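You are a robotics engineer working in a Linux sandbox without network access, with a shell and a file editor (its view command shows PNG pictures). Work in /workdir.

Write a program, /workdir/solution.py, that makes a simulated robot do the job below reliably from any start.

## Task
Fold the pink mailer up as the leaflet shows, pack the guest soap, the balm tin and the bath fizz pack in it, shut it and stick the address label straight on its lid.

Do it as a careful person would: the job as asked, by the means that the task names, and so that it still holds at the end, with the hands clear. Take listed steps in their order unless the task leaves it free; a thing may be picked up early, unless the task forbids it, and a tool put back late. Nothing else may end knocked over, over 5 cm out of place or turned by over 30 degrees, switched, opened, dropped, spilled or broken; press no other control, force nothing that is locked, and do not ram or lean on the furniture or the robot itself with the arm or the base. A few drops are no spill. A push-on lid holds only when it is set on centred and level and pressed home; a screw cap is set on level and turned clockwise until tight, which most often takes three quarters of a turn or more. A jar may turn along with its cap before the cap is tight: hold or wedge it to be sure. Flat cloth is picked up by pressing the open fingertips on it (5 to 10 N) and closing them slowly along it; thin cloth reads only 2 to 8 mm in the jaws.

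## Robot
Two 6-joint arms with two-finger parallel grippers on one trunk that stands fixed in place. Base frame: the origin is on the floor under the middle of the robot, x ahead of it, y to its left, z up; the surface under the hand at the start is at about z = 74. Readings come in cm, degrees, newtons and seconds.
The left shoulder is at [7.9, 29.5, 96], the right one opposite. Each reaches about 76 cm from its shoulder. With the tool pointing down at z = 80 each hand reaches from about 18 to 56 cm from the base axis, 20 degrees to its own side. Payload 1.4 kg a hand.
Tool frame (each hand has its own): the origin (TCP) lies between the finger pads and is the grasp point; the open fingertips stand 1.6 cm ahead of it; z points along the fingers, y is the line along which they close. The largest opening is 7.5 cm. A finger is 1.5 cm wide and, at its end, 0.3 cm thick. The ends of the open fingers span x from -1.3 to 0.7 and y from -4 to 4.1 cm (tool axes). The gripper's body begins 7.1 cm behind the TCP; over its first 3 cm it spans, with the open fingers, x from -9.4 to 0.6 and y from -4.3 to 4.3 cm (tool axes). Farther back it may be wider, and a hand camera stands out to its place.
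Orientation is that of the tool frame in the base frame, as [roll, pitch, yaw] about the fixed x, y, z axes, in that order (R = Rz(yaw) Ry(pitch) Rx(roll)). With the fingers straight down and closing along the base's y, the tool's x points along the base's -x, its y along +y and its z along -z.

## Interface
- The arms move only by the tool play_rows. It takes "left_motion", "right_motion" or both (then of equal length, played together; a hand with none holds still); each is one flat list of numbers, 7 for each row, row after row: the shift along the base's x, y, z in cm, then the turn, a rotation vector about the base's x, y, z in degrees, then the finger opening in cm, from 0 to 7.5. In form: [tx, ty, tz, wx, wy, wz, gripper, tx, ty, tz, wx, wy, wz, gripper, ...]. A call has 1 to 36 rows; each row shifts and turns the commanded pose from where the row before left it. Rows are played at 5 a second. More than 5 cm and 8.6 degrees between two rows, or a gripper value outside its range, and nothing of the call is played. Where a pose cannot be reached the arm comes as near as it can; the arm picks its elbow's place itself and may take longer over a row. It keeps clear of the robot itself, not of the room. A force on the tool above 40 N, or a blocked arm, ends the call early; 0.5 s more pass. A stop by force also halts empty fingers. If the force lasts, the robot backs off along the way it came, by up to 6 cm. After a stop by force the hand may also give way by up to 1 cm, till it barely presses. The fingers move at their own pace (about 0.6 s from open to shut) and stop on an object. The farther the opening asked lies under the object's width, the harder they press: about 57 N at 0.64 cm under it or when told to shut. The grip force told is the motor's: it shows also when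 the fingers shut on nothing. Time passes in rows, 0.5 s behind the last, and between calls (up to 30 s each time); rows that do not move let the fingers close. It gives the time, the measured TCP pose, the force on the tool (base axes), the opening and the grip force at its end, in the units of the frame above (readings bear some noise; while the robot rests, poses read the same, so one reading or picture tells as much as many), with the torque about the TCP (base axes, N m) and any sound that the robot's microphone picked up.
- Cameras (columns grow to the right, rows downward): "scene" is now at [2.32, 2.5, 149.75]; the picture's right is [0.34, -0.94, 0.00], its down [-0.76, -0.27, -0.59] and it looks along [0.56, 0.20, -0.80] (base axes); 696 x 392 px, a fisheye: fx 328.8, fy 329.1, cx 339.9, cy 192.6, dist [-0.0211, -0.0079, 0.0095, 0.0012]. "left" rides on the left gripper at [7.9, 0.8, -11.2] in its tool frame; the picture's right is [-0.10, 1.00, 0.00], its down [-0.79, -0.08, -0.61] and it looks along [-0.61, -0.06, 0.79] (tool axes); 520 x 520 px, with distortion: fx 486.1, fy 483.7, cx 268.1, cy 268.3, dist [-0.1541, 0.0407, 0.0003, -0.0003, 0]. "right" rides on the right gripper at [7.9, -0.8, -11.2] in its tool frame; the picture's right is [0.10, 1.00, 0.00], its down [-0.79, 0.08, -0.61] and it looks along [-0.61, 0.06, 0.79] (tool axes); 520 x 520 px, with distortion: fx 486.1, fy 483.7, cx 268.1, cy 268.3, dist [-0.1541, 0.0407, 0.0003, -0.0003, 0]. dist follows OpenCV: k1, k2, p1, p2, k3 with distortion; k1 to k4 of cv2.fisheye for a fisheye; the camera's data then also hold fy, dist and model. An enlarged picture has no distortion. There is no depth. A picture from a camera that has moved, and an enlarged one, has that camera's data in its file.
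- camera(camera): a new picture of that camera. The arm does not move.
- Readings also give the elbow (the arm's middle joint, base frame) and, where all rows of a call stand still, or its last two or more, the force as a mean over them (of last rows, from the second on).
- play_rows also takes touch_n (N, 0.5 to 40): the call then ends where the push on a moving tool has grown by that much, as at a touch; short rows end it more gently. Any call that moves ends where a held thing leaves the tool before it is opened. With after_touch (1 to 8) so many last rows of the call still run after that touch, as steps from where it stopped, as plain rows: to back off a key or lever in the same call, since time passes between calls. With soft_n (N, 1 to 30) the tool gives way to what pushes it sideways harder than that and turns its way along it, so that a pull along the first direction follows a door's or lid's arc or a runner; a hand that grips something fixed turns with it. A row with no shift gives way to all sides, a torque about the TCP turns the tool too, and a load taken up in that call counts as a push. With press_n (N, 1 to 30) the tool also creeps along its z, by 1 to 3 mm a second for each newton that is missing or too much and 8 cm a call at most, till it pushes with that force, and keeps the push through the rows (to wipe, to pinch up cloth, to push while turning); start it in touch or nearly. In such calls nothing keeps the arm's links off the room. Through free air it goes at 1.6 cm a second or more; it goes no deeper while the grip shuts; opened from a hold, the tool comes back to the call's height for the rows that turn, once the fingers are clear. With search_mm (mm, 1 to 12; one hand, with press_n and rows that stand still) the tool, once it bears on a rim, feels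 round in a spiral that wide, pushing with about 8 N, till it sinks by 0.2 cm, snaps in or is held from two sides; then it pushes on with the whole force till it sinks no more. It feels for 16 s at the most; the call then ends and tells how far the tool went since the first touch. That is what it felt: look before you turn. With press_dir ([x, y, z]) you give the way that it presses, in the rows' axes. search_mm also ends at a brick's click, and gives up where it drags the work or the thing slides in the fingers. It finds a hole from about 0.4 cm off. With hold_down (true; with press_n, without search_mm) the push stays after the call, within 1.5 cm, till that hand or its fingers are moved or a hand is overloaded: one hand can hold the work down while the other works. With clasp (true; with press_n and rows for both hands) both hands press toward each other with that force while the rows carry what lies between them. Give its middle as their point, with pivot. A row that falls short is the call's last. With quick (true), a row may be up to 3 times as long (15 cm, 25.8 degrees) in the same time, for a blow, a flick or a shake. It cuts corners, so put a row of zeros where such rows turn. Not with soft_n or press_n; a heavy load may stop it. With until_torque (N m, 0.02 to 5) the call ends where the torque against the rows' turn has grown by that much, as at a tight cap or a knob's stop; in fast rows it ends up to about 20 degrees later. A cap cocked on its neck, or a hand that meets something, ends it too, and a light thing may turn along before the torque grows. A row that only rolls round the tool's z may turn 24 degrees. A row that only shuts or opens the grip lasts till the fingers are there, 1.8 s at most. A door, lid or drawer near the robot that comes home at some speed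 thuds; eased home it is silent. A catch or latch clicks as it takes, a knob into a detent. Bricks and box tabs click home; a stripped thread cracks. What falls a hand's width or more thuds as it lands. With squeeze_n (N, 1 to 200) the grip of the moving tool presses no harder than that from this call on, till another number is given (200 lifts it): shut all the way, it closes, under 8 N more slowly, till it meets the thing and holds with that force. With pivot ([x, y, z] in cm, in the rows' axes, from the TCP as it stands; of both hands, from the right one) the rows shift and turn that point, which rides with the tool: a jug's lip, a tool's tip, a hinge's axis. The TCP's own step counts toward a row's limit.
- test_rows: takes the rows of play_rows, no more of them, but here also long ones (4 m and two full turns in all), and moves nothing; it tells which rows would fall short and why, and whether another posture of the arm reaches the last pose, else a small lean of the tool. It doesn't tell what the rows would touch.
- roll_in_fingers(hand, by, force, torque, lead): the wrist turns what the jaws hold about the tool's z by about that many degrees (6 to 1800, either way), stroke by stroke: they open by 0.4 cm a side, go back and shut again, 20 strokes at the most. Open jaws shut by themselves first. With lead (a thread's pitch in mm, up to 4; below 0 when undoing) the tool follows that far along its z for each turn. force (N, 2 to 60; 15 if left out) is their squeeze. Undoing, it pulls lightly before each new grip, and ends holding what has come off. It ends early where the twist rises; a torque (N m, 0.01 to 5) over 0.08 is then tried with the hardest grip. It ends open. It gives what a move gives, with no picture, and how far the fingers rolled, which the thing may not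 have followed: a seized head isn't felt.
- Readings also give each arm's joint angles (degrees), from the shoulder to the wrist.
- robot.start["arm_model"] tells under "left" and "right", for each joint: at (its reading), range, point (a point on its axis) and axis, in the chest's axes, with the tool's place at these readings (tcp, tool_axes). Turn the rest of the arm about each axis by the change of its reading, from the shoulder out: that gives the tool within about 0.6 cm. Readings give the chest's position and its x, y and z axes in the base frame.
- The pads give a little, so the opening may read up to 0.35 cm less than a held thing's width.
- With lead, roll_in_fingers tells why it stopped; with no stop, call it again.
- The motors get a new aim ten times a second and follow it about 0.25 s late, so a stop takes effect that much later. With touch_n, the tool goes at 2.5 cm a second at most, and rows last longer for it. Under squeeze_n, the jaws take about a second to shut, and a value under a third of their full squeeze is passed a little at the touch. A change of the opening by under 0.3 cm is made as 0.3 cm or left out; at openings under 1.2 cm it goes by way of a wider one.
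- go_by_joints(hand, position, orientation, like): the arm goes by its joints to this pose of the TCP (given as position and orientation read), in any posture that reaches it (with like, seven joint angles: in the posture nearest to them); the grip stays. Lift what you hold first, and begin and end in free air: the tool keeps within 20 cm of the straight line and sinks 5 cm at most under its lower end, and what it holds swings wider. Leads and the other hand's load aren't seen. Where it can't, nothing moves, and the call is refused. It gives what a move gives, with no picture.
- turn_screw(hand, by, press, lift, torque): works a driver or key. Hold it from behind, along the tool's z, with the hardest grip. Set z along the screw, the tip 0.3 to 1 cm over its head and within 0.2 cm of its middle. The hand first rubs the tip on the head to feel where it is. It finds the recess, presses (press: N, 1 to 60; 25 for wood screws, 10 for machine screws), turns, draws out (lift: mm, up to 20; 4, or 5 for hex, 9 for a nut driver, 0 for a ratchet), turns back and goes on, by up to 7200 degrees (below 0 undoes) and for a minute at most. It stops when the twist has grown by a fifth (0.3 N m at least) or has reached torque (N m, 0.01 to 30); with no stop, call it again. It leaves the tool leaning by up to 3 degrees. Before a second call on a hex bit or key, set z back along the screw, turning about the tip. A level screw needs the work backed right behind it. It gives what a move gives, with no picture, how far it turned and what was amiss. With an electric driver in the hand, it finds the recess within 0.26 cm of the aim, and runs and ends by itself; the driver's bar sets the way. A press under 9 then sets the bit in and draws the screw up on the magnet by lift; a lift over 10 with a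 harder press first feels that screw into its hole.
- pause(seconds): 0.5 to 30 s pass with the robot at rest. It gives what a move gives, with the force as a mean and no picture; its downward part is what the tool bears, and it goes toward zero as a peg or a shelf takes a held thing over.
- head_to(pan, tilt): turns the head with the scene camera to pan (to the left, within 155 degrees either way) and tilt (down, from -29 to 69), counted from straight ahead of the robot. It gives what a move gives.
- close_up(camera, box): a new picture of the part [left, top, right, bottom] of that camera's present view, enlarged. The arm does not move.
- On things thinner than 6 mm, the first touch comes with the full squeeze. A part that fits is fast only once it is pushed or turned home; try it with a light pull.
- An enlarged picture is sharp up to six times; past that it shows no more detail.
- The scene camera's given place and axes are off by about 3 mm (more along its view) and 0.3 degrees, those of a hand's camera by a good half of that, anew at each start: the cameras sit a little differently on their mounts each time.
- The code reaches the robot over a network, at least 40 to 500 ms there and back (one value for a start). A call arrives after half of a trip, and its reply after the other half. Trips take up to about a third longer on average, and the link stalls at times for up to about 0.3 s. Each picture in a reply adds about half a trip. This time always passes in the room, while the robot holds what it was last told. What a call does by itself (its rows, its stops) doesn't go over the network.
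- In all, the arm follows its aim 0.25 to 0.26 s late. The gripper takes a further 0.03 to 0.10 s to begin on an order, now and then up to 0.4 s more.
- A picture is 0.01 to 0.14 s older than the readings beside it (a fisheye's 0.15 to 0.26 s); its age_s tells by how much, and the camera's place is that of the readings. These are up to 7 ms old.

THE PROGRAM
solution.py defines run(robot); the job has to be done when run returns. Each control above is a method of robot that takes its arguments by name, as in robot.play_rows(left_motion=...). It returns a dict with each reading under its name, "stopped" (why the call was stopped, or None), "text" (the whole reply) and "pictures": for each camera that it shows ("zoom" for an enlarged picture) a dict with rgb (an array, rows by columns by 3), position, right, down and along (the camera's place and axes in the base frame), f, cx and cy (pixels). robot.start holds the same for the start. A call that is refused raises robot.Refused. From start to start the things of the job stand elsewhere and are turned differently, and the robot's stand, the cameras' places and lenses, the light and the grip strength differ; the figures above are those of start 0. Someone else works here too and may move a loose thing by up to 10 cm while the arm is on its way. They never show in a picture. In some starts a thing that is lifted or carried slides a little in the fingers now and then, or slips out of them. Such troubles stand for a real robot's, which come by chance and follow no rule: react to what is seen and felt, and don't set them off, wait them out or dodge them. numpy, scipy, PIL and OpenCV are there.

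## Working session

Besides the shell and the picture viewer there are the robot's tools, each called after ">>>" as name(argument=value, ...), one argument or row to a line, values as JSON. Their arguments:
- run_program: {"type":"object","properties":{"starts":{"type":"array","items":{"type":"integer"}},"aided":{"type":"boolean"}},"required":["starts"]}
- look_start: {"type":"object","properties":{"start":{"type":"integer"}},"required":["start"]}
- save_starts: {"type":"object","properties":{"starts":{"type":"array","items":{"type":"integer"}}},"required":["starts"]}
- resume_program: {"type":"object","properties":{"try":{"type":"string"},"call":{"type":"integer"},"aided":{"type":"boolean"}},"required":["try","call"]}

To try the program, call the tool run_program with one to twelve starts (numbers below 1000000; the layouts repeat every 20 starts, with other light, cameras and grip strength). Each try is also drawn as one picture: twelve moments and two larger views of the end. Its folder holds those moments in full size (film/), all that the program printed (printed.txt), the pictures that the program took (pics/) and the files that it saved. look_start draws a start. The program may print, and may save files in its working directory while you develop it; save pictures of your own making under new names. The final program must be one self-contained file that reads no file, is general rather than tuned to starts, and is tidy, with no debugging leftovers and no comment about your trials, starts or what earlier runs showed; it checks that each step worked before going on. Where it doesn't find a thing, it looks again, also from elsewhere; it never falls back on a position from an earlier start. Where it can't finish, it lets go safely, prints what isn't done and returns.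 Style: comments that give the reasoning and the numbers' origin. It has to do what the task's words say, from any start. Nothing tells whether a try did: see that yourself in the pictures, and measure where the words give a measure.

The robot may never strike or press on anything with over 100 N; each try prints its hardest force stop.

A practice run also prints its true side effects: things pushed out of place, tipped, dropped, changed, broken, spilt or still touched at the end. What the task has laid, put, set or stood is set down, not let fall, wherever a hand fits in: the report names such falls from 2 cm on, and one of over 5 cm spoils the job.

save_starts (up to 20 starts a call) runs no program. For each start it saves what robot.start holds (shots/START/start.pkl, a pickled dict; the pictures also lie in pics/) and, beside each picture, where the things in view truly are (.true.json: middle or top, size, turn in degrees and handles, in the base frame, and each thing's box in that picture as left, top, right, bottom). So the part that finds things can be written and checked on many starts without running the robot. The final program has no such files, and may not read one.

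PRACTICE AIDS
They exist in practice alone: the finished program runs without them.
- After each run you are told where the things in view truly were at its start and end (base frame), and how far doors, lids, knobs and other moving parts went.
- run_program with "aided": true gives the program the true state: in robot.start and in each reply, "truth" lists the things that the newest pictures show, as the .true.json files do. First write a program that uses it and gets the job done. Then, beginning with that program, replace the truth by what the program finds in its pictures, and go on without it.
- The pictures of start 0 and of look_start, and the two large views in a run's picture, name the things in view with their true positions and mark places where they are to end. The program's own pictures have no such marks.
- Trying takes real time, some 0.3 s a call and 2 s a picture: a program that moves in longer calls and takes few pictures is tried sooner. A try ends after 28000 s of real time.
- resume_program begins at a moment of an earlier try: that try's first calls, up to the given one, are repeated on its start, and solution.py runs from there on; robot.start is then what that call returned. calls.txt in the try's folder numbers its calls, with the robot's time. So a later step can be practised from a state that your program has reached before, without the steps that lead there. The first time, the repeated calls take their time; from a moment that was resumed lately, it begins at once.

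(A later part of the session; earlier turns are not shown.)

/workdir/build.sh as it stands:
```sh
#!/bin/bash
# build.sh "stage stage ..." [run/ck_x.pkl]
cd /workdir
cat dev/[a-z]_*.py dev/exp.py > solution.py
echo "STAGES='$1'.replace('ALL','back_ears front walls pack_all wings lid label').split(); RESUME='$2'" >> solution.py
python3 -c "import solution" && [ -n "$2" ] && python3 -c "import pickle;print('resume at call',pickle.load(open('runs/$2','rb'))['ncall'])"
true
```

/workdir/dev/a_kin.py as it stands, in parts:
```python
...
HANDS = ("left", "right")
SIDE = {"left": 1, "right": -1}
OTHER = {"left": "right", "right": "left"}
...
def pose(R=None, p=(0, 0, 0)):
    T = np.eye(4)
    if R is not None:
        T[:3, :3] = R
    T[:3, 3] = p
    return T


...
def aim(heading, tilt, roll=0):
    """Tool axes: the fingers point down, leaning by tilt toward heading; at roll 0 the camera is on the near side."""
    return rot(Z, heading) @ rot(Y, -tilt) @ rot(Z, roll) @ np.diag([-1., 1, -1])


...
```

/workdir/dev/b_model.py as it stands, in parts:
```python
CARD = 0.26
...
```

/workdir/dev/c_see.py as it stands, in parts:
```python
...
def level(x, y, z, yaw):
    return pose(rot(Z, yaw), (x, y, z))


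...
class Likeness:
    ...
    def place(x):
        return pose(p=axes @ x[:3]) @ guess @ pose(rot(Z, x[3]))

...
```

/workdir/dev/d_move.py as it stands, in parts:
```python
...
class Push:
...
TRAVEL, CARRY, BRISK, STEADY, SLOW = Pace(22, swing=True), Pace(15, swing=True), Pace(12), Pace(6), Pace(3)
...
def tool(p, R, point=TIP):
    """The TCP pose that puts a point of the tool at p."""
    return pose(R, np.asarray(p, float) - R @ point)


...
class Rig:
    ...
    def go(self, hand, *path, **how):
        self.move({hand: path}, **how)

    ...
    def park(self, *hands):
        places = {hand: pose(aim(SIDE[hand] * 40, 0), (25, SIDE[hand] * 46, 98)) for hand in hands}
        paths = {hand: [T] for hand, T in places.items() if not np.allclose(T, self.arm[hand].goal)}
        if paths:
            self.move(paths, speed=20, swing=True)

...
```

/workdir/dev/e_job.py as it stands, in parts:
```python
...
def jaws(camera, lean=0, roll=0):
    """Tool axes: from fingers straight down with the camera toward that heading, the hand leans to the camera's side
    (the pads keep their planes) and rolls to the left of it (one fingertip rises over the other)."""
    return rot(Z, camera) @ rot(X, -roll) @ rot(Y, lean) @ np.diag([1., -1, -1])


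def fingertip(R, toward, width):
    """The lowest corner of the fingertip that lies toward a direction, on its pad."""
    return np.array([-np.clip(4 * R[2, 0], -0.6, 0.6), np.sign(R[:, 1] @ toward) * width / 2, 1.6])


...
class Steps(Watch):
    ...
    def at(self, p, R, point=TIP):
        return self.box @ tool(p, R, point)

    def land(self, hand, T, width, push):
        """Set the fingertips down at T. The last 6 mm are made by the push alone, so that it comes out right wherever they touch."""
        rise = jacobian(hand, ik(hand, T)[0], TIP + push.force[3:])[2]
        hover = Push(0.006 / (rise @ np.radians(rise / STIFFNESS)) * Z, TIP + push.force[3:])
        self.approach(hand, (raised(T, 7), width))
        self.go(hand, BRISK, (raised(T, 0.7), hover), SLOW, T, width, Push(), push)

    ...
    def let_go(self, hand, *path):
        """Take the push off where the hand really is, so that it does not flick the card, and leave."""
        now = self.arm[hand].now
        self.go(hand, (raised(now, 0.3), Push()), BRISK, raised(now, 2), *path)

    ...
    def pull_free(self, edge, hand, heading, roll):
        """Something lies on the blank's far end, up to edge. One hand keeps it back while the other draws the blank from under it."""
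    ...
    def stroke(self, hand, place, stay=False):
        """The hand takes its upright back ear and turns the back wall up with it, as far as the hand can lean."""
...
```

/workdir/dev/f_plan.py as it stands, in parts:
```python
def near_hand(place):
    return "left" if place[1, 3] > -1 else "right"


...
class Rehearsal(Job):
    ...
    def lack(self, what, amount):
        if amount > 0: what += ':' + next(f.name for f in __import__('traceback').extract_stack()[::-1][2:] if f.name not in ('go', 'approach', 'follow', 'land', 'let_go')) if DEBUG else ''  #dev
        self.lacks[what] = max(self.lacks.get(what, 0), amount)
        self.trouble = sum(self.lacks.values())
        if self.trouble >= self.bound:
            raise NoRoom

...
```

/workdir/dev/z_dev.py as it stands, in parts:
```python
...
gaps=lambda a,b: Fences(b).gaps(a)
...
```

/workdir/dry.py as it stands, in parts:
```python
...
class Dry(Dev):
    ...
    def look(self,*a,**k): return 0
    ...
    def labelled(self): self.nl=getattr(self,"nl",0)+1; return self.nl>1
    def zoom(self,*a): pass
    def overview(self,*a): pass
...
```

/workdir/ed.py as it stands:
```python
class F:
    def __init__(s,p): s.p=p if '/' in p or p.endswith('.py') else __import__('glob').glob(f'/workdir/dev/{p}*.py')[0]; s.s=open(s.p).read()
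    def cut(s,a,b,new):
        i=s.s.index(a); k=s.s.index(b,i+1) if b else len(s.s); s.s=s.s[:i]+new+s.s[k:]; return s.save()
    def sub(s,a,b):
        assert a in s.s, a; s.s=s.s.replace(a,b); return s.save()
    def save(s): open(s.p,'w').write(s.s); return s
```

View /workdir/pics/m.png

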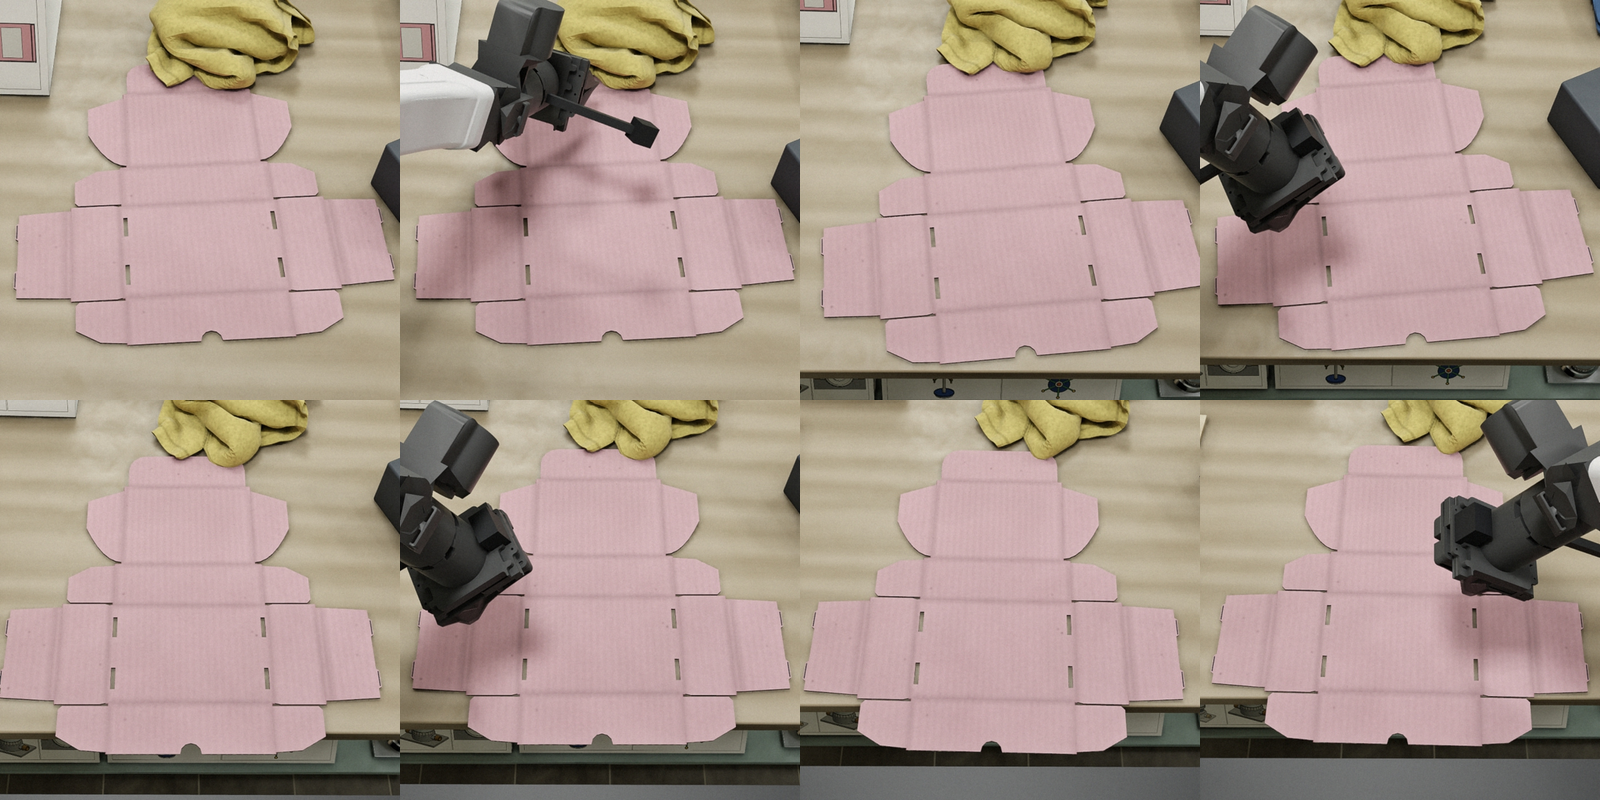

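View /workdir/pics/m2.png

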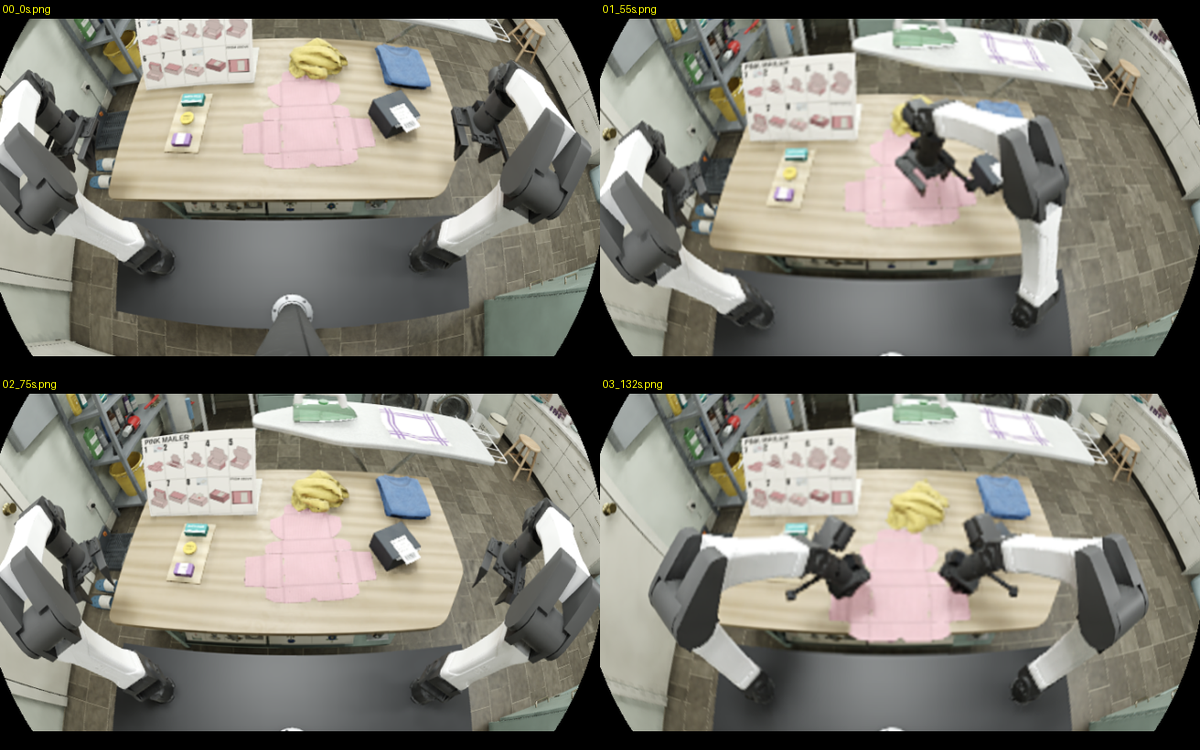

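```bash
cd /workdir && cat > /tmp/e.py <<'E'
from ed import F
e=F('e_')
e.cut('''        other, R = OTHER[hand], jaws(-120 * SIDE[hand], 35)''','''        self.land(other, self.at((1, 0, CARD)''','''        other, R, slanted = OTHER[hand], jaws(-120 * SIDE[hand], 35), aim(heading, 52, roll)
        point, stop = fingertip(R, X, 0), fingertip(slanted, X, 0)
        self.land(hand, tool(edge - 1.3 * self.box[:3, 0] + 0.5 * Z, slanted, stop), 0, Push(-1.5 * Z, stop))
''')
e.sub('''        self.go(hand, STEADY, back, rest=0)
        self.park(*HANDS)
        self.look()
''','''        self.let_go(hand, pose(p=self.box[:3, :3] @ (-4, 0, 5)) @ self.arm[hand].now)
        self.park(*HANDS)
        self.look()
''')
w=F('d_watch')
w.sub('''        """Find the gifts, the label, and strip by strip the near edge of whatever stands at the back of the table."""
        x, y = np.meshgrid(np.arange(40, 85, 0.5), np.arange(-42, 58, 0.5), indexing="ij")
''','''        """Find the gifts, their board, the label and the clutter."""
''')
w.sub('''        view = self.zoom((55, 0, self.table), 58)
''','''        self.find_clutter()

    def find_clutter(self):
        """Find, strip by strip, the near edge of whatever stands at the back of the table."""
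        x, y = np.meshgrid(np.arange(40, 85, 0.5), np.arange(-42, 58, 0.5), indexing="ij")
        self.things = {name: body for name, body in self.things.items() if not name.startswith("clutter")}
        view = self.zoom((55, 0, self.table), 58)
''')
f=F('f_')
f.sub('''job.pull_free(edge, *option)))
''','''job.pull_free(edge, *option)))
        self.find_clutter()
''')
f.sub("            job.stroke(near_hand(place), place)\n\n        def slide","            job.stroke(near_hand(place), level(36, place[1, 3], job.table, 0))\n\n        def slide")
f.sub('''.gaps(map(self.rooted, card)).min(0)):
            self.lack(name.split()[0], 1 - gap)''','''.gaps(map(self.rooted, card)).min(0)):
            self.lack(name.split()[0], max(1 - gap, 1 - 3 * gap))''')
E
PYTHONPATH=. python3 /tmp/e.py; cp runs/112_start6/ck_prepare.pkl shots/6/survey.pkl; sed -i 's/    def zoom(self,\*a): pass/    def zoom(self,*a): pass\n    def find_clutter(self): pass/' dry.py; time DBG=1 ./D ALL 6 2 7 12 14 18 13 19
```

```text
2: best back_ears 14.8 [left, -20, 60] {feeder:pull_free: 2.1, clutter:pull_free: 12.4} best pack_all 1.2 [180, -6, 0] {} best wings 1.7 [(48.0, 1.0, 0), None] {}
7: best back_ears 1.5 [(32.0, -6.0, 0), None] {} best front 2.2 [(40.0, -6.0, -10), left] {} best front 2.4 [(40.0, -6.0, -10), left] {clutter:park: 0.2} best front 1.4 [(40.0, -6.0, -10), left] {} best front 1.4 [(40.0, -6.0, -10), right] {} best front 1.4 [(40.0, -6.0, -10), left] {} best walls 2.0 [(43.0, 0.0, -10), right] {board:stroke: 0.0, bath:roll_over: 0.2} best pack_all 1.0 [0, 0, 0] {bath:take_gift: 0.7} best wings 1.7 [(48.0, 1.0, 0), None] {}
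6: best back_ears 3.7 [(26.0, 6.0, 0), None] {clutter:stroke: 1.4} best back_ears 1.0 [((15, 6), (0, -14.5)), 115] {} best back_ears 3.1 [(26.0, 6.0, 0), None] {clutter:stroke: 1.4} best front 3.5 [(36.0, 8.0, 0), right] {trunk:fold_front: 1.6} best front 4.9 [(36.0, 8.0, 0), right] {board:park: 0.6, clutter:park: 0.8, trunk:fold_front: 1.6} best front 2.6 [(36.0, 8.0, 0), right] {trunk:fold_front: 1.6} best front 1.0 [(36.0, 8.0, 0), right] {} best front 1.0 [(36.0, 0.0, 0), left] {} best walls 1.7 [(43.0, 6.0, 0), left] {feeder:roll_over: 0.0} best pack_all 1.3 [180, 0, 0] {bath:take_gift: 0.7} best pack_all 2.1 [0, 0, -16] {} best wings 1.9 [(46.0, -1.0, 10), None] {} best label 5.1 [(-4.1, 1.1, -135), 72, 33, 20] {clutter:swivel: 0.3, clutter:park: 0.3, clutter:take_label: 0.3, feeder:take_label: 0.4, reach:take_label: 0.1, clutter:stick_label: 0.3, clutter:press: 0.3, reach:press: 0.3}
12: best front 1.8 [(38.0, 8.0, 0), right] {} best front 1.8 [(38.0, 8.0, 0), right] {} best walls 2.2 [(41.0, 10.0, 0), left] {feeder:roll_over: 0.0} best wings 1.7 [(48.0, 1.0, 0), None] {}
14: best front 2.4 [(38.0, -10.0, 0), right] {board:stroke: 0.2} best front 2.4 [(38.0, -10.0, 0), right] {board:stroke: 0.2} best front 1.6 [(38.0, -10.0, 0), right] {board:stroke: 0.2} best front 1.6 [(38.0, -10.0, 0), right] {board:stroke: 0.2} best front 1.6 [(38.0, -10.0, 0), left] {board:stroke: 0.2} best walls 2.4 [(41.0, -10.0, 0), right] {board:stroke: 0.2, feeder:roll_over: 0.1} best pack_all 0.9 [0, 0, 0] {bath:take_gift: 0.7} best wings 1.8 [(46.0, -3.0, 10), None] {}
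13: best back_ears 0.9 [((0, 14.5), (0, -14.5)), 140] {clutter:drag: 0.5} best wings 1.7 [(48.0, 1.0, 0), None] {}
18: best back_ears 1.8 [(32.0, -8.0, 0), None] {} best front 1.8 [(38.0, -8.0, 0), right] {} best front 1.8 [(38.0, -8.0, 0), right] {} best walls 2.4 [(45.0, -6.0, -10), right] {} best wings 1.7 [(48.0, 1.0, 0), None] {}
19: route left 14.0 -0.2 best wings 1.7 [(48.0, 1.0, 0), None] {}
real	2m50.740s
user	5m24.097s
sys	0m0.518s
```

```bash
cd /workdir && ./build.sh "prepare x_v ALL" && cp -r dev dev_bak_113
```

```text
(no output)
```

>>> run_program(
  starts=[2,6,13,19,1,3,5,8],
  aided=true,
)

```text
start 2: the program ran to its end; ended at 226 s after 90 calls; force stops 0; side effects: child tee was pushed out of place; picture: runs/113_start2/film.png
truly, at the start (base frame, cm): pink mailer middle [45.6, -5.5, 74.2], turned -87.0 degrees; guest soap middle [43.8, 33.9, 75.9], turned -94.0 degrees; pink mailer inside top [46.0, -5.5, 74.3], turned -87.0 degrees; balm tin middle [51.6, 33.3, 75.8], turned -94.0 degrees; bath fizz pack middle [59.4, 32.7, 76.0], turned -94.0 degrees; address label middle [48.0, -34.3, 81.5], turned -65.0 degrees; label feeder middle [51.4, -32.7, 77.7], turned -65.0 degrees; pink mailer right inner wall middle [46.6, -22.9, 74.2], turned to -0.0 degrees (shut 90.0, open 0.0); pink mailer right front ear middle [38.1, -16.9, 74.2], turned to 0.0 degrees (shut 90.0, open 0.0); pink mailer right wall top middle [46.5, -20.0, 74.2], turned to -0.0 degrees (shut 90.0, open 0.0); pink mailer right outer wall middle [46.3, -17.0, 74.2], turned to 0.0 degrees (shut 90.0, open 0.0); gift board middle [51.6, 33.3, 74.4], turned -94.0 degrees; pink mailer right back ear middle [54.4, -16.0, 74.2], turned to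 -0.0 degrees (shut 90.0, open 0.0); pink mailer front wall middle [37.3, -6.0, 74.2], turned to 0.1 degrees (shut 90.0, open 0.0)
truly, at the end (base frame, cm): pink mailer middle [35.3, -9.7, 74.2], turned -78.0 degrees; pink mailer inside top [35.7, -9.6, 74.3], turned -78.0 degrees; address label middle [48.0, -34.3, 81.5], turned -65.0 degrees; pink mailer right inner wall middle [38.8, -26.8, 74.2], turned to 0.2 degrees (shut 90.0, open 0.0); pink mailer right front ear middle [29.5, -22.1, 74.2], turned to 0.0 degrees (shut 90.0, open 0.0); pink mailer right wall top middle [38.2, -23.9, 74.2], turned to 0.2 degrees (shut 90.0, open 0.0); label feeder middle [51.4, -32.7, 77.7], turned -65.0 degrees; pink mailer right outer wall middle [37.6, -21.0, 74.2], turned to 0.1 degrees (shut 90.0, open 0.0); pink mailer right back ear middle [45.5, -18.8, 74.2], turned to 0.0 degrees (shut 90.0, open 0.0); pink mailer front wall middle [27.2, -11.3, 74.1], turned to 0.1 degrees (shut 90.0, open 0.0)
truly, parts that move: pink mailer right inner wall turns from 90 (shut) to 0 (open) degrees: -0 at the start, -0 to 0.2 on the way, 0.2 at the end; pink mailer right front ear turns from 90 (shut) to 0 (open) degrees: 0 at the start, 0 to 0.1 on the way, 0 at the end; pink mailer right wall top turns from 90 (shut) to 0 (open) degrees: -0 at the start, -0 to 0.2 on the way, 0.2 at the end; pink mailer right outer wall turns from 90 (shut) to 0 (open) degrees: 0 at the start, -0.6 to 1 on the way, 0.1 at the end; pink mailer right back ear turns from 90 (shut) to 0 (open) degrees: -0 at the start, -0 to -0 on the way, 0 at the end; pink mailer front wall turns from 90 (shut) to 0 (open) degrees: 0.1 at the start, -0 to 0.1 on the way, 0.1 at the end; pink mailer left front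 ear turns from 90 (shut) to 0 (open) degrees: 0.3 at the start, 0.3 to 0.8 on the way, 0.6 at the end; pink mailer back wall turns from 90 (shut) to 0 (open) degrees: 0.3 at the start, 0 to 0.4 on the way, 0.4 at the end

start 6: the program ran to its end; ended at 494 s after 190 calls; force stops 0; side effects: none; picture: runs/113_start6/film.png
truly, at the start (base frame, cm): pink mailer middle [23.5, 8.1, 74.1], turned -57.0 degrees; guest soap middle [22.4, 47.4, 75.9], turned -150.0 degrees; pink mailer inside top [23.8, 8.3, 74.3], turned -57.0 degrees; balm tin middle [26.3, 40.7, 75.8], turned -150.0 degrees; bath fizz pack middle [30.3, 34.0, 76.0], turned -150.0 degrees; address label middle [23.6, -27.4, 81.5], turned -115.0 degrees; pink mailer right outer wall middle [29.8, -1.6, 74.1], turned to -0.0 degrees (shut 90.0, open 0.0); pink mailer right wall top middle [31.4, -4.1, 74.1], turned to 0.0 degrees (shut 90.0, open 0.0); pink mailer right front ear middle [22.6, -5.6, 74.1], turned to -0.0 degrees (shut 90.0, open 0.0); pink mailer right back ear middle [36.3, 3.3, 74.1], turned to 0.0 degrees (shut 90.0, open 0.0); pink mailer front wall middle [16.6, 3.5, 74.1], turned to 0.0 degrees (shut 90.0, open 0.0); pink mailer right inner wall middle [33.0, -6.6, 74.1], turned to 0.0 degrees (shut 90.0, open 0.0); pink mailer back wall middle [30.5, 12.6, 74.1], turned to -0.0 degrees (shut 90.0, open 0.0); pink mailer left lid wing middle [32.2, 25.1, 74.1], turned to 0.0 degrees (shut 90.0, open 0.0); pink mailer left back ear middle [24.4, 21.7, 74.1], turned to 0.0 degrees (shut 90.0, open 0.0); gift board middle [26.3, 40.7, 74.4], turned -150.0 degrees
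truly, at the end (base frame, cm): pink mailer middle [25.9, 6.2, 74.2], turned -74.0 degrees; pink mailer inside top [26.3, 6.3, 74.3], turned -74.0 degrees; gift board middle [26.3, 40.7, 74.4], turned -150.0 degrees; label feeder middle [27.0, -29.0, 77.7], turned -115.0 degrees; pink mailer left inner wall middle [21.2, 23.0, 74.2], turned to 0.0 degrees (shut 90.0, open 0.0); pink mailer left wall top middle [22.0, 20.1, 74.2], turned to 0.0 degrees (shut 90.0, open 0.0); pink mailer left back ear middle [30.8, 18.9, 74.2], turned to 0.1 degrees (shut 90.0, open 0.0); pink mailer left outer wall middle [22.8, 17.3, 74.2], turned to 0.0 degrees (shut 90.0, open 0.0); pink mailer left lid wing middle [39.2, 19.9, 74.2], turned to 0.1 degrees (shut 90.0, open 0.0); mailer leaflet middle [59.8, 34.4, 87.3], turned -75.0 degrees; pink mailer left front ear middle [15.1, 14.5, 74.2], turned to 0.0 degrees (shut 90.0, open 0.0); pink mailer right inner wall middle [30.5, -10.6, 74.2], turned to 0.1 degrees (shut 90.0, open 0.0); folded blue t-shirt middle [61.7, -37.5, 77.1], turned -89.0 degrees; pink mailer back wall middle [33.9, 8.4, 74.2], turned to -0.0 degrees (shut 90.0, open 0.0)
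truly, parts that move: pink mailer right outer wall turns from 90 (shut) to 0 (open) degrees: -0 at the start, -0.1 to -0 on the way, 0 at the end; pink mailer right wall top turns from 90 (shut) to 0 (open) degrees: 0 at the start, -0.1 to 0 on the way, -0.1 at the end; pink mailer right front ear turns from 90 (shut) to 0 (open) degrees: -0 at the start, -0 to -0 on the way, 0 at the end; pink mailer right back ear turns from 90 (shut) to 0 (open) degrees: 0 at the start, 0 to 0 on the way, 0 at the end; pink mailer front wall turns from 90 (shut) to 0 (open) degrees: 0 at the start, 0 to 0 on the way, 0 at the end; pink mailer right inner wall turns from 90 (shut) to 0 (open) degrees: 0 at the start, 0 to 0.2 on the way, 0.1 at the end; pink mailer back wall turns from 90 (shut) to 0 (open) degrees: -0 at the start, -0 to -0 on the way, -0 at the end; pink mailer left lid wing turns from 90 (shut) to 0 (open) degrees: 0 at the start, 0 to 0.1 on the way, 0.1 at the end

start 13: the program ran to its end; ended at 1038 s after 445 calls; force stops 0; side effects: none; picture: runs/113_start13/film.png
truly, at the start (base frame, cm): pink mailer middle [45.2, -1.7, 74.1], turned -135.0 degrees; guest soap middle [36.7, 27.8, 75.9], turned -78.0 degrees; pink mailer inside top [45.5, -2.0, 74.3], turned -135.0 degrees; balm tin middle [44.3, 29.5, 75.8], turned -78.0 degrees; bath fizz pack middle [51.9, 31.2, 76.0], turned -78.0 degrees; address label middle [44.4, -39.2, 81.5], turned -105.0 degrees; gift board middle [44.3, 29.5, 74.4], turned -78.0 degrees; pink mailer left front ear middle [47.2, 11.8, 74.1], turned to -0.0 degrees (shut 90.0, open 0.0); pink mailer front wall middle [39.3, 4.1, 74.1], turned to 0.0 degrees (shut 90.0, open 0.0); pink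 mailer right front ear middle [31.7, -3.7, 74.1], turned to -0.0 degrees (shut 90.0, open 0.0); pink mailer right inner wall middle [32.9, -14.0, 74.1], turned to 0.0 degrees (shut 90.0, open 0.0); pink mailer right wall top middle [35.0, -12.0, 74.1], turned to 0.0 degrees (shut 90.0, open 0.0); pink mailer left outer wall middle [53.3, 6.4, 74.1], turned to -0.0 degrees (shut 90.0, open 0.0); pink mailer right outer wall middle [37.1, -9.9, 74.1], turned to -0.0 degrees (shut 90.0, open 0.0); pink mailer left wall top middle [55.4, 8.6, 74.1], turned to 0.0 degrees (shut 90.0, open 0.0); pink mailer left inner wall middle [57.5, 10.6, 74.1], turned to 0.0 degrees (shut 90.0, open 0.0)
truly, at the end (base frame, cm): pink mailer middle [49.4, 1.8, 74.1], turned -89.0 degrees; address label middle [49.2, -0.3, 79.4], turned -90.0 degrees; label feeder middle [48.1, -40.2, 77.7], turned -105.0 degrees
truly, parts that move: pink mailer left front ear turns from 90 (shut) to 0 (open) degrees: -0 at the start, -27.9 to 170.8 on the way, 89.5 at the end; pink mailer front wall turns from 90 (shut) to 0 (open) degrees: 0 at the start, 0 to 146.8 on the way, 89.2 at the end; pink mailer right front ear turns from 90 (shut) to 0 (open) degrees: -0 at the start, -24.8 to 169 on the way, 89.5 at the end; pink mailer right inner wall turns from 90 (shut) to 0 (open) degrees: 0 at the start, 0 to 100.4 on the way, 97.2 at the end; pink mailer right wall top turns from 90 (shut) to 0 (open) degrees: 0 at the start, -0.1 to 99 on the way, 81.9 at the end; pink mailer left outer wall turns from 90 (shut) to 0 (open) degrees: -0 at the start, -0.8 to 90.5 on the way, 89.5 at the end; pink mailer right outer wall turns from 90 (shut) to 0 (open) degrees: -0 at the start, -0.6 to 90.5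 on the way, 89.5 at the end; pink mailer left wall top turns from 90 (shut) to 0 (open) degrees: 0 at the start, 0 to 98.9 on the way, 83.9 at the end

start 19: the program ran to its end; ended at 926 s after 399 calls; force stops 0; side effects: none; picture: runs/113_start19/film.png
truly, at the start (base frame, cm): pink mailer middle [41.0, -3.1, 74.1], turned -110.0 degrees; guest soap middle [62.8, 35.9, 75.9], turned 119.0 degrees; pink mailer inside top [41.4, -3.2, 74.3], turned -110.0 degrees; balm tin middle [55.9, 32.2, 75.8], turned 119.0 degrees; bath fizz pack middle [49.1, 28.4, 76.0], turned 119.0 degrees; address label middle [44.6, -40.4, 81.5], turned -69.0 degrees; label feeder middle [48.2, -39.1, 77.7], turned -69.0 degrees; pink mailer right inner wall middle [35.1, -19.4, 74.1], turned to 0.0 degrees (shut 90.0, open 0.0); pink mailer right wall top middle [36.1, -16.7, 74.1], turned to 0.0 degrees (shut 90.0, open 0.0); pink mailer right outer wall middle [37.1, -13.9, 74.1], turned to -0.0 degrees (shut 90.0, open 0.0); pink mailer right back ear middle [44.9, -16.2, 74.1], turned to 0.0 degrees (shut 90.0, open 0.0); pink mailer right front ear middle [29.6, -10.6, 74.1], turned to -0.0 degrees (shut 90.0, open 0.0); pink mailer right lid wing middle [53.3, -17.7, 74.1], turned to 0.0 degrees (shut 90.0, open 0.0)
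truly, at the end (base frame, cm): pink mailer middle [49.6, 2.1, 74.1], turned -92.0 degrees; address label middle [49.1, -0.1, 79.4], turned -91.0 degrees; label feeder middle [48.2, -39.1, 77.7], turned -69.0 degrees
truly, parts that move: pink mailer right inner wall turns from 90 (shut) to 0 (open) degrees: 0 at the start, 0 to 101.2 on the way, 97 at the end; pink mailer right wall top turns from 90 (shut) to 0 (open) degrees: 0 at the start, -0.1 to 97.6 on the way, 82.2 at the end; pink mailer right outer wall turns from 90 (shut) to 0 (open) degrees: -0 at the start, -1.1 to 90.5 on the way, 89.5 at the end; pink mailer right back ear turns from 90 (shut) to 0 (open) degrees: 0 at the start, 0 to 167.3 on the way, 89.5 at the end; pink mailer right front ear turns from 90 (shut) to 0 (open) degrees: -0 at the start, -38.7 to 170.9 on the way, 89.5 at the end; pink mailer right lid wing turns from 90 (shut) to 0 (open) degrees: 0 at the start, 0 to 148 on the way, 88.8 at the end; pink mailer left front ear turns from 90 (shut) to 0 (open) degrees: -0 at the start, -38.7 to 170.6 on the way, 89.5 at the end; pink mailer front wall turns from 90 (shut) to 0 (open) degrees: 0 at the start, 0 to 149.3 on the way, 89.3 at the end

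start 1: the program ran to its end; ended at 976 s after 416 calls; force stops 0; side effects: none; picture: runs/113_start1/film.png
truly, at the start (base frame, cm): pink mailer middle [42.6, -5.9, 74.1], turned -102.0 degrees; guest soap middle [55.0, 27.5, 75.9], turned -25.0 degrees; pink mailer inside top [43.0, -6.0, 74.3], turned -102.0 degrees; balm tin middle [58.3, 34.6, 75.8], turned -25.0 degrees; bath fizz pack middle [61.6, 41.7, 76.0], turned -25.0 degrees; address label middle [46.0, -42.4, 81.5], turned -53.0 degrees; pink mailer right front ear middle [32.4, -15.0, 74.1], turned to -0.0 degrees (shut 90.0, open 0.0); pink mailer front wall middle [34.5, -4.2, 74.1], turned to 0.0 degrees (shut 90.0, open 0.0); pink mailer right outer wall middle [40.3, -17.1, 74.1], turned to -0.0 degrees (shut 90.0, open 0.0); pink mailer right wall top middle [39.7, -20.1, 74.1], turned to 0.0 degrees (shut 90.0, open 0.0); pink mailer right inner wall middle [39.1, -22.9, 74.1], turned to 0.0 degrees (shut 90.0, open 0.0); pink mailer right back ear middle [48.4, -18.3, 74.1], turned to 0.0 degrees (shut 90.0, open 0.0); pink mailer left front ear middle [36.9, 6.5, 74.1], turned to -0.0 degrees (shut 90.0, open 0.0); pink mailer back wall middle [50.8, -7.6, 74.1], turned to -0.0 degrees (shut 90.0, open 0.0); pink mailer left outer wall middle [45.0, 5.4, 74.1], turned to -0.0 degrees (shut 90.0, open 0.0); pink mailer left wall top middle [45.6, 8.3, 74.1], turned to 0.0 degrees (shut 90.0, open 0.0)
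truly, at the end (base frame, cm): pink mailer middle [48.9, 1.9, 74.1], turned -88.0 degrees; address label middle [49.2, -0.2, 79.4], turned -89.0 degrees; label feeder middle [49.0, -40.1, 77.7], turned -53.0 degrees
truly, parts that move: pink mailer right front ear turns from 90 (shut) to 0 (open) degrees: -0 at the start, -27.9 to 168.9 on the way, 89.5 at the end; pink mailer front wall turns from 90 (shut) to 0 (open) degrees: 0 at the start, 0 to 146.3 on the way, 89.2 at the end; pink mailer right outer wall turns from 90 (shut) to 0 (open) degrees: -0 at the start, -1.1 to 90.5 on the way, 89.5 at the end; pink mailer right wall top turns from 90 (shut) to 0 (open) degrees: 0 at the start, -0.1 to 98.3 on the way, 82.1 at the end; pink mailer right inner wall turns from 90 (shut) to 0 (open) degrees: 0 at the start, 0 to 109.8 on the way, 97.1 at the end; pink mailer right back ear turns from 90 (shut) to 0 (open) degrees: 0 at the start, 0 to 172 on the way, 89.5 at the end; pink mailer left front ear turns from 90 (shut) to 0 (open) degrees: -0 at the start, -23.8 to 169.8 on the way, 89.5 at the end; pink mailer back wall turns from 90 (shut) to 0 (open) degrees: -0 at the start, -0 to 91.5 on the way, 91.2 at the end

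start 3: the program ran to its end; ended at 989 s after 426 calls; force stops 0; side effects: none; picture: runs/113_start3/film.png
truly, at the start (base frame, cm): pink mailer middle [40.4, 3.2, 74.1], turned -57.0 degrees; guest soap middle [41.5, 27.7, 75.9], turned -25.0 degrees; pink mailer inside top [40.7, 3.4, 74.3], turned -57.0 degrees; balm tin middle [44.8, 34.8, 75.8], turned -25.0 degrees; bath fizz pack middle [48.1, 41.9, 76.0], turned -25.0 degrees; address label middle [40.2, -42.4, 81.5], turned -69.0 degrees; pink mailer front wall middle [33.4, -1.4, 74.1], turned to 0.0 degrees (shut 90.0, open 0.0); pink mailer right front ear middle [39.5, -10.5, 74.1], turned to -0.0 degrees (shut 90.0, open 0.0); pink mailer left front ear middle [27.5, 7.9, 74.1], turned to -0.0 degrees (shut 90.0, open 0.0); pink mailer right outer wall middle [46.7, -6.4, 74.1], turned to -0.0 degrees (shut 90.0, open 0.0); pink mailer right wall top middle [48.3, -8.9, 74.1], turned to 0.0 degrees (shut 90.0, open 0.0); pink mailer left outer wall middle [34.0, 12.8, 74.1], turned to -0.0 degrees (shut 90.0, open 0.0); pink mailer right inner wall middle [49.9, -11.4, 74.1], turned to 0.0 degrees (shut 90.0, open 0.0); pink mailer left wall top middle [32.4, 15.3, 74.1], turned to 0.0 degrees (shut 90.0, open 0.0); pink mailer back wall middle [47.3, 7.7, 74.1], turned to -0.0 degrees (shut 90.0, open 0.0); pink mailer left inner wall middle [30.8, 17.7, 74.1], turned to 0.0 degrees (shut 90.0, open 0.0)
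truly, at the end (base frame, cm): pink mailer middle [50.8, 1.2, 74.1], turned -90.0 degrees; address label middle [50.8, -1.1, 79.4], turned -90.0 degrees; label feeder middle [43.7, -41.1, 77.7], turned -69.0 degrees
truly, parts that move: pink mailer front wall turns from 90 (shut) to 0 (open) degrees: 0 at the start, 0 to 145.6 on the way, 89.2 at the end; pink mailer right front ear turns from 90 (shut) to 0 (open) degrees: -0 at the start, -26 to 172 on the way, 89.5 at the end; pink mailer left front ear turns from 90 (shut) to 0 (open) degrees: -0 at the start, -26 to 169.8 on the way, 89.5 at the end; pink mailer right outer wall turns from 90 (shut) to 0 (open) degrees: -0 at the start, -2.2 to 90.5 on the way, 89.5 at the end; pink mailer right wall top turns from 90 (shut) to 0 (open) degrees: 0 at the start, -0.3 to 97.4 on the way, 81.2 at the end; pink mailer left outer wall turns from 90 (shut) to 0 (open) degrees: -0 at the start, -0 to 90.5 on the way, 89.5 at the end; pink mailer right inner wall turns from 90 (shut) to 0 (open) degrees: 0 at the start, -0.1 to 110.6 on the way, 98 at the end; pink mailer left wall top turns from 90 (shut) to 0 (open) degrees: 0 at the start, -0.1 to 99.1 on the way, 82.6 at the end

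start 5: the program ran to its end; ended at 951 s after 392 calls; force stops 0; side effects: none; picture: runs/113_start5/film.png
truly, at the start (base frame, cm): pink mailer middle [40.2, -1.0, 74.1], turned -87.0 degrees; guest soap middle [48.1, 23.7, 75.9], turned -64.0 degrees; pink mailer inside top [40.6, -1.0, 74.3], turned -87.0 degrees; balm tin middle [55.1, 27.2, 75.8], turned -64.0 degrees; bath fizz pack middle [62.1, 30.6, 76.0], turned -64.0 degrees; pink mailer right front ear middle [32.6, -12.3, 74.1], turned to -0.0 degrees (shut 90.0, open 0.0); pink mailer front wall middle [32.0, -1.4, 74.1], turned to 0.0 degrees (shut 90.0, open 0.0); pink mailer right outer wall middle [40.7, -12.5, 74.1], turned to -0.0 degrees (shut 90.0, open 0.0); pink mailer right wall top middle [40.9, -15.5, 74.1], turned to 0.0 degrees (shut 90.0, open 0.0); pink mailer right inner wall middle [41.0, -18.4, 74.1], turned to 0.0 degrees (shut 90.0, open 0.0); pink mailer left front ear middle [31.6, 9.6, 74.1], turned to -0.0 degrees (shut 90.0, open 0.0); pink mailer right back ear middle [48.9, -11.6, 74.1], turned to 0.0 degrees (shut 90.0, open 0.0); pink mailer left outer wall middle [39.7, 10.5, 74.1], turned to -0.0 degrees (shut 90.0, open 0.0); pink mailer back wall middle [48.5, -0.7, 74.1], turned to -0.0 degrees (shut 90.0, open 0.0); pink mailer left wall top middle [39.6, 13.5, 74.1], turned to 0.0 degrees (shut 90.0, open 0.0); pink mailer left inner wall middle [39.5, 16.4, 74.1], turned to 0.0 degrees (shut 90.0, open 0.0)
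truly, at the end (base frame, cm): pink mailer middle [48.7, 1.3, 74.1], turned -89.0 degrees; address label middle [48.8, -0.5, 79.4], turned -88.0 degrees; label feeder middle [52.1, -42.7, 77.7], turned -80.0 degrees
truly, parts that move: pink mailer right front ear turns from 90 (shut) to 0 (open) degrees: -0 at the start, -30.2 to 165 on the way, 89.5 at the end; pink mailer front wall turns from 90 (shut) to 0 (open) degrees: 0 at the start, 0 to 147.4 on the way, 89.2 at the end; pink mailer right outer wall turns from 90 (shut) to 0 (open) degrees: -0 at the start, -0 to 90.5 on the way, 89.5 at the end; pink mailer right wall top turns from 90 (shut) to 0 (open) degrees: 0 at the start, -0.1 to 99.2 on the way, 82.4 at the end; pink mailer right inner wall turns from 90 (shut) to 0 (open) degrees: 0 at the start, 0 to 98.8 on the way, 96.8 at the end; pink mailer left front ear turns from 90 (shut) to 0 (open) degrees: -0 at the start, -30.2 to 171.3 on the way, 89.5 at the end; pink mailer right back ear turns from 90 (shut) to 0 (open) degrees: 0 at the start, 0 to 171.1 on the way, 89.5 at the end; pink mailer left outer wall turns from 90 (shut) to 0 (open) degrees: -0 at the start, -0.5 to 90.5 on the way, 89.5 at the end

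start 8: the program ran to its end; ended at 786 s after 380 calls; force stops 0; side effects: none; picture: runs/113_start8/film.png
truly, at the start (base frame, cm): pink mailer middle [39.9, 10.6, 74.1], turned -79.0 degrees; guest soap middle [46.0, 48.1, 75.9], turned 107.0 degrees; pink mailer inside top [40.3, 10.7, 74.3], turned -79.0 degrees; balm tin middle [38.5, 45.9, 75.8], turned 106.0 degrees; bath fizz pack middle [31.0, 43.7, 76.0], turned 107.0 degrees; address label middle [37.1, -31.7, 81.5], turned -55.0 degrees; label feeder middle [40.2, -29.5, 77.7], turned -55.0 degrees; pink mailer left inner wall middle [36.7, 27.7, 74.1], turned to 0.0 degrees (shut 90.0, open 0.0); gift board middle [38.5, 45.9, 74.4], turned 107.0 degrees; pink mailer left wall top middle [37.3, 24.9, 74.1], turned to 0.0 degrees (shut 90.0, open 0.0); pink mailer left outer wall middle [37.8, 21.9, 74.1], turned to -0.0 degrees (shut 90.0, open 0.0); pink mailer left front ear middle [29.9, 19.9, 74.1], turned to -0.0 degrees (shut 90.0, open 0.0); pink mailer left back ear middle [45.9, 22.9, 74.1], turned to 0.0 degrees (shut 90.0, open 0.0); pink mailer left lid wing middle [54.4, 23.1, 74.1], turned to 0.0 degrees (shut 90.0, open 0.0); pink mailer front wall middle [31.8, 9.1, 74.1], turned to 0.0 degrees (shut 90.0, open 0.0); pink mailer back wall middle [48.1, 12.2, 74.1], turned to -0.0 degrees (shut 90.0, open 0.0)
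truly, at the end (base frame, cm): pink mailer middle [47.6, -2.8, 74.1], turned -104.0 degrees; guest soap middle [50.4, -6.0, 75.4], turned 76.0 degrees; pink mailer inside top [48.0, -2.9, 74.3], turned -104.0 degrees; balm tin middle [44.3, -3.6, 75.3], turned 68.0 degrees; bath fizz pack middle [49.6, 1.0, 75.5], turned -16.0 degrees; address label middle [37.1, -31.7, 81.5], turned -55.0 degrees; label feeder middle [40.2, -29.5, 77.7], turned -55.0 degrees; pink mailer right lid wing middle [49.3, -11.4, 85.1], turned to 82.7 degrees (shut 90.0, open 0.0); pink mailer right wall top middle [45.6, -11.1, 79.5], turned to 82.0 degrees (shut 90.0, open 0.0)
truly, parts that move: pink mailer left inner wall turns from 90 (shut) to 0 (open) degrees: 0 at the start, 0 to 99.9 on the way, 97.4 at the end; pink mailer left wall top turns from 90 (shut) to 0 (open) degrees: 0 at the start, -0.1 to 99.2 on the way, 81.7 at the end; pink mailer left outer wall turns from 90 (shut) to 0 (open) degrees: -0 at the start, -0.4 to 90.5 on the way, 89.5 at the end; pink mailer left front ear turns from 90 (shut) to 0 (open) degrees: -0 at the start, -27.9 to 165.5 on the way, 89.5 at the end; pink mailer left back ear turns from 90 (shut) to 0 (open) degrees: 0 at the start, 0 to 170.3 on the way, 89.5 at the end; pink mailer left lid wing turns from 90 (shut) to 0 (open) degrees: 0 at the start, 0 to 144.9 on the way, 84.1 at the end; pink mailer front wall turns from 90 (shut) to 0 (open) degrees: 0 at the start, 0 to 147 on the way, 89.4 at the end; pink mailer back wall turns from 90 (shut) to 0 (open) degrees: -0 at the start, -0 to 90.7 on the way, 89.9 at the end
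```

```bash
cd /workdir; ./S 113 | grep -v SEE | cut -c1-220
```

```text
#### 113_start1 <prepare 42> <back_ears 111 LBe90 RBe90> <front 187 B38 F78 LFe88 RFe88> <walls 263 B88 F88> 
  route left 14.0 -1.5
  route left 14.0 -0.1
 <pack_all 313> 
 <wings 363 Lw84 Rw84> 
  !! 377 ['stopped in row 8 (left hand): the held thing left the tool; the commanded pose is now the measured one']
  lid 90
 <lid 389 Lw89 Lid91 Rw89 flap88> <label 415>
#### 113_start13 <prepare 42> <back_ears 120 LBe90 RBe89> 
 <front 196 B40 F76 LFe89 RFe87> <walls 269 B88 F88> 
  Mishap while trying to pack the balm tin: the balm tin is not where it should be.
 <pack_all 325> 
  !! 351 ['stopped in row 1 (left hand): the held thing left the tool; the commanded pose is now the measured one']
 <wings 396 Lw83 Rw83> 
  lid 87
 <lid 418 Lw89 Lid91 Rw89 flap88> <label 444>
#### 113_start19 <prepare 43> <back_ears 103 LBe89 RBe90> <front 169 B33 F76 LFe90 RFe89> <walls 241 B88 F88> 
  route left 14.0 -1.8
 <pack_all 289> 
 <wings 349 Lw84 Rw84> 
  lid 87
 <lid 372 Lw89 Lid91 Rw89 flap88> <label 398>
#### 113_start2 <prepare 42> 
  !! 81 ["right hand out of reach, approached as far as the arm can: row 15 (row 15: the arm would meet the robot's body; short by 0.9 cm and 0.0 degrees)"]
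  Mishap while trying to pull the mailer free: a move ended early: the arm would meet the robot's body.
  <run_path>.Failed: could not pull the mailer free back_ears until

#### 113_start3 <prepare 43> <back_ears 122 LBe88 RBe92> <front 189 B31 F77 LFe89 RFe89> 
 <walls 262 B88 F88> 
  !! 273 ['stopped in row 1 (left hand): the held thing left the tool; the commanded pose is now the measured one']
  Mishap while trying to pack the guest soap: a move ended early: stopped in row 1 (left hand): the held thing left the tool; the commanded pose is now the measured one.
 <pack_all 324> 
 <wings 375 Lw84 Rw83> 
  lid 90
 <lid 399 Lw89 Lid91 Rw89 flap88> <label 425>
#### 113_start5 <prepare 42> <back_ears 102 LBe91 RBe91> <front 170 B33 F77 LFe89 RFe85> <walls 243 B89 F89 RFe90> 
  route left 14.0 -0.9
 <pack_all 291> <wings 344 Lw84 Rw84> 
  lid 87
 <lid 365 Lw89 Lid91 flap88> <label 391>
#### 113_start6 <prepare 40> 
  Mishap while trying to lay the mailer out: the mailer has been moved.
  Mishap while trying to lay the mailer out: the mailer has been moved.
  Mishap while trying to lay the mailer out: the mailer has been moved.
  Mishap while trying to lay the mailer out: the mailer has been moved.
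  Mishap while trying to lay the mailer out: the mailer has been moved.
  Mishap while trying to lay the mailer out: the mailer has been moved.
  Mishap while trying to fold the left back ear: could not lay the mailer out.
  Mishap while trying to lay the mailer out: the mailer has been moved.
  Mishap while trying to lay the mailer out: the mailer has been moved.
  Mishap while trying to lay the mailer out: the mailer has been moved.
  Mishap while trying to lay the mailer out: the mailer has been moved.
  Mishap while trying to lay the mailer out: the mailer has been moved.
  Mishap while trying to lay the mailer out: the mailer has been moved.
  Mishap while trying to lay the mailer out: the mailer has been moved.
  Mishap while trying to fold the left back ear: could not lay the mailer out.
  Mishap while trying to lay the mailer out: the mailer has been moved.
  Mishap while trying to lay the mailer out: the mailer has been moved.
  Mishap while trying to lay the mailer out: the mailer has been moved.
  Mishap while trying to lay the mailer out: the mailer has been moved.
  Mishap while trying to lay the mailer out: the mailer has been moved.
  Mishap while trying to lay the mailer out: the mailer has been moved.
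  Mishap while trying to lay the mailer out: the mailer has been moved.
  Mishap while trying to fold the left back ear: could not lay the mailer out.
  Mishap while trying to lay the mailer out: the mailer has been moved.
  Mishap while trying to lay the mailer out: the mailer has been moved.
  Mishap while trying to lay the mailer out: the mailer has been moved.
  Mishap while trying to lay the mailer out: the mailer has been moved.
  Mishap while trying to lay the mailer out: the mailer has been moved.
  Mishap while trying to lay the mailer out: the mailer has been moved.
  Mishap while trying to lay the mailer out: the mailer has been moved.
  Mishap while trying to fold the left back ear: could not lay the mailer out.
  <run_path>.Failed: could not fold the left back ear back_ears until

#### 113_start8 <prepare 42> <back_ears 102 LBe88 RBe87> 
 <front 169 B32 F78 LFe84 RFe87> <walls 236 B88 F88 LFe90> 
  route left 14.0 -0.5
 <pack_all 286> 
 <wings 336 Lw84 Rw83> 
  lid 81
  Mishap while trying to shut the lid: the mailer has been moved.
 <lid 364 flap68> 
  Mishap while trying to stick the label on: there is no way to reach it.
  Mishap while trying to stick the label on: there is no way to reach it.
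  Mishap while trying to stick the label on: there is no way to reach it.
  <run_path>.Failed: could not stick the label on label until
```

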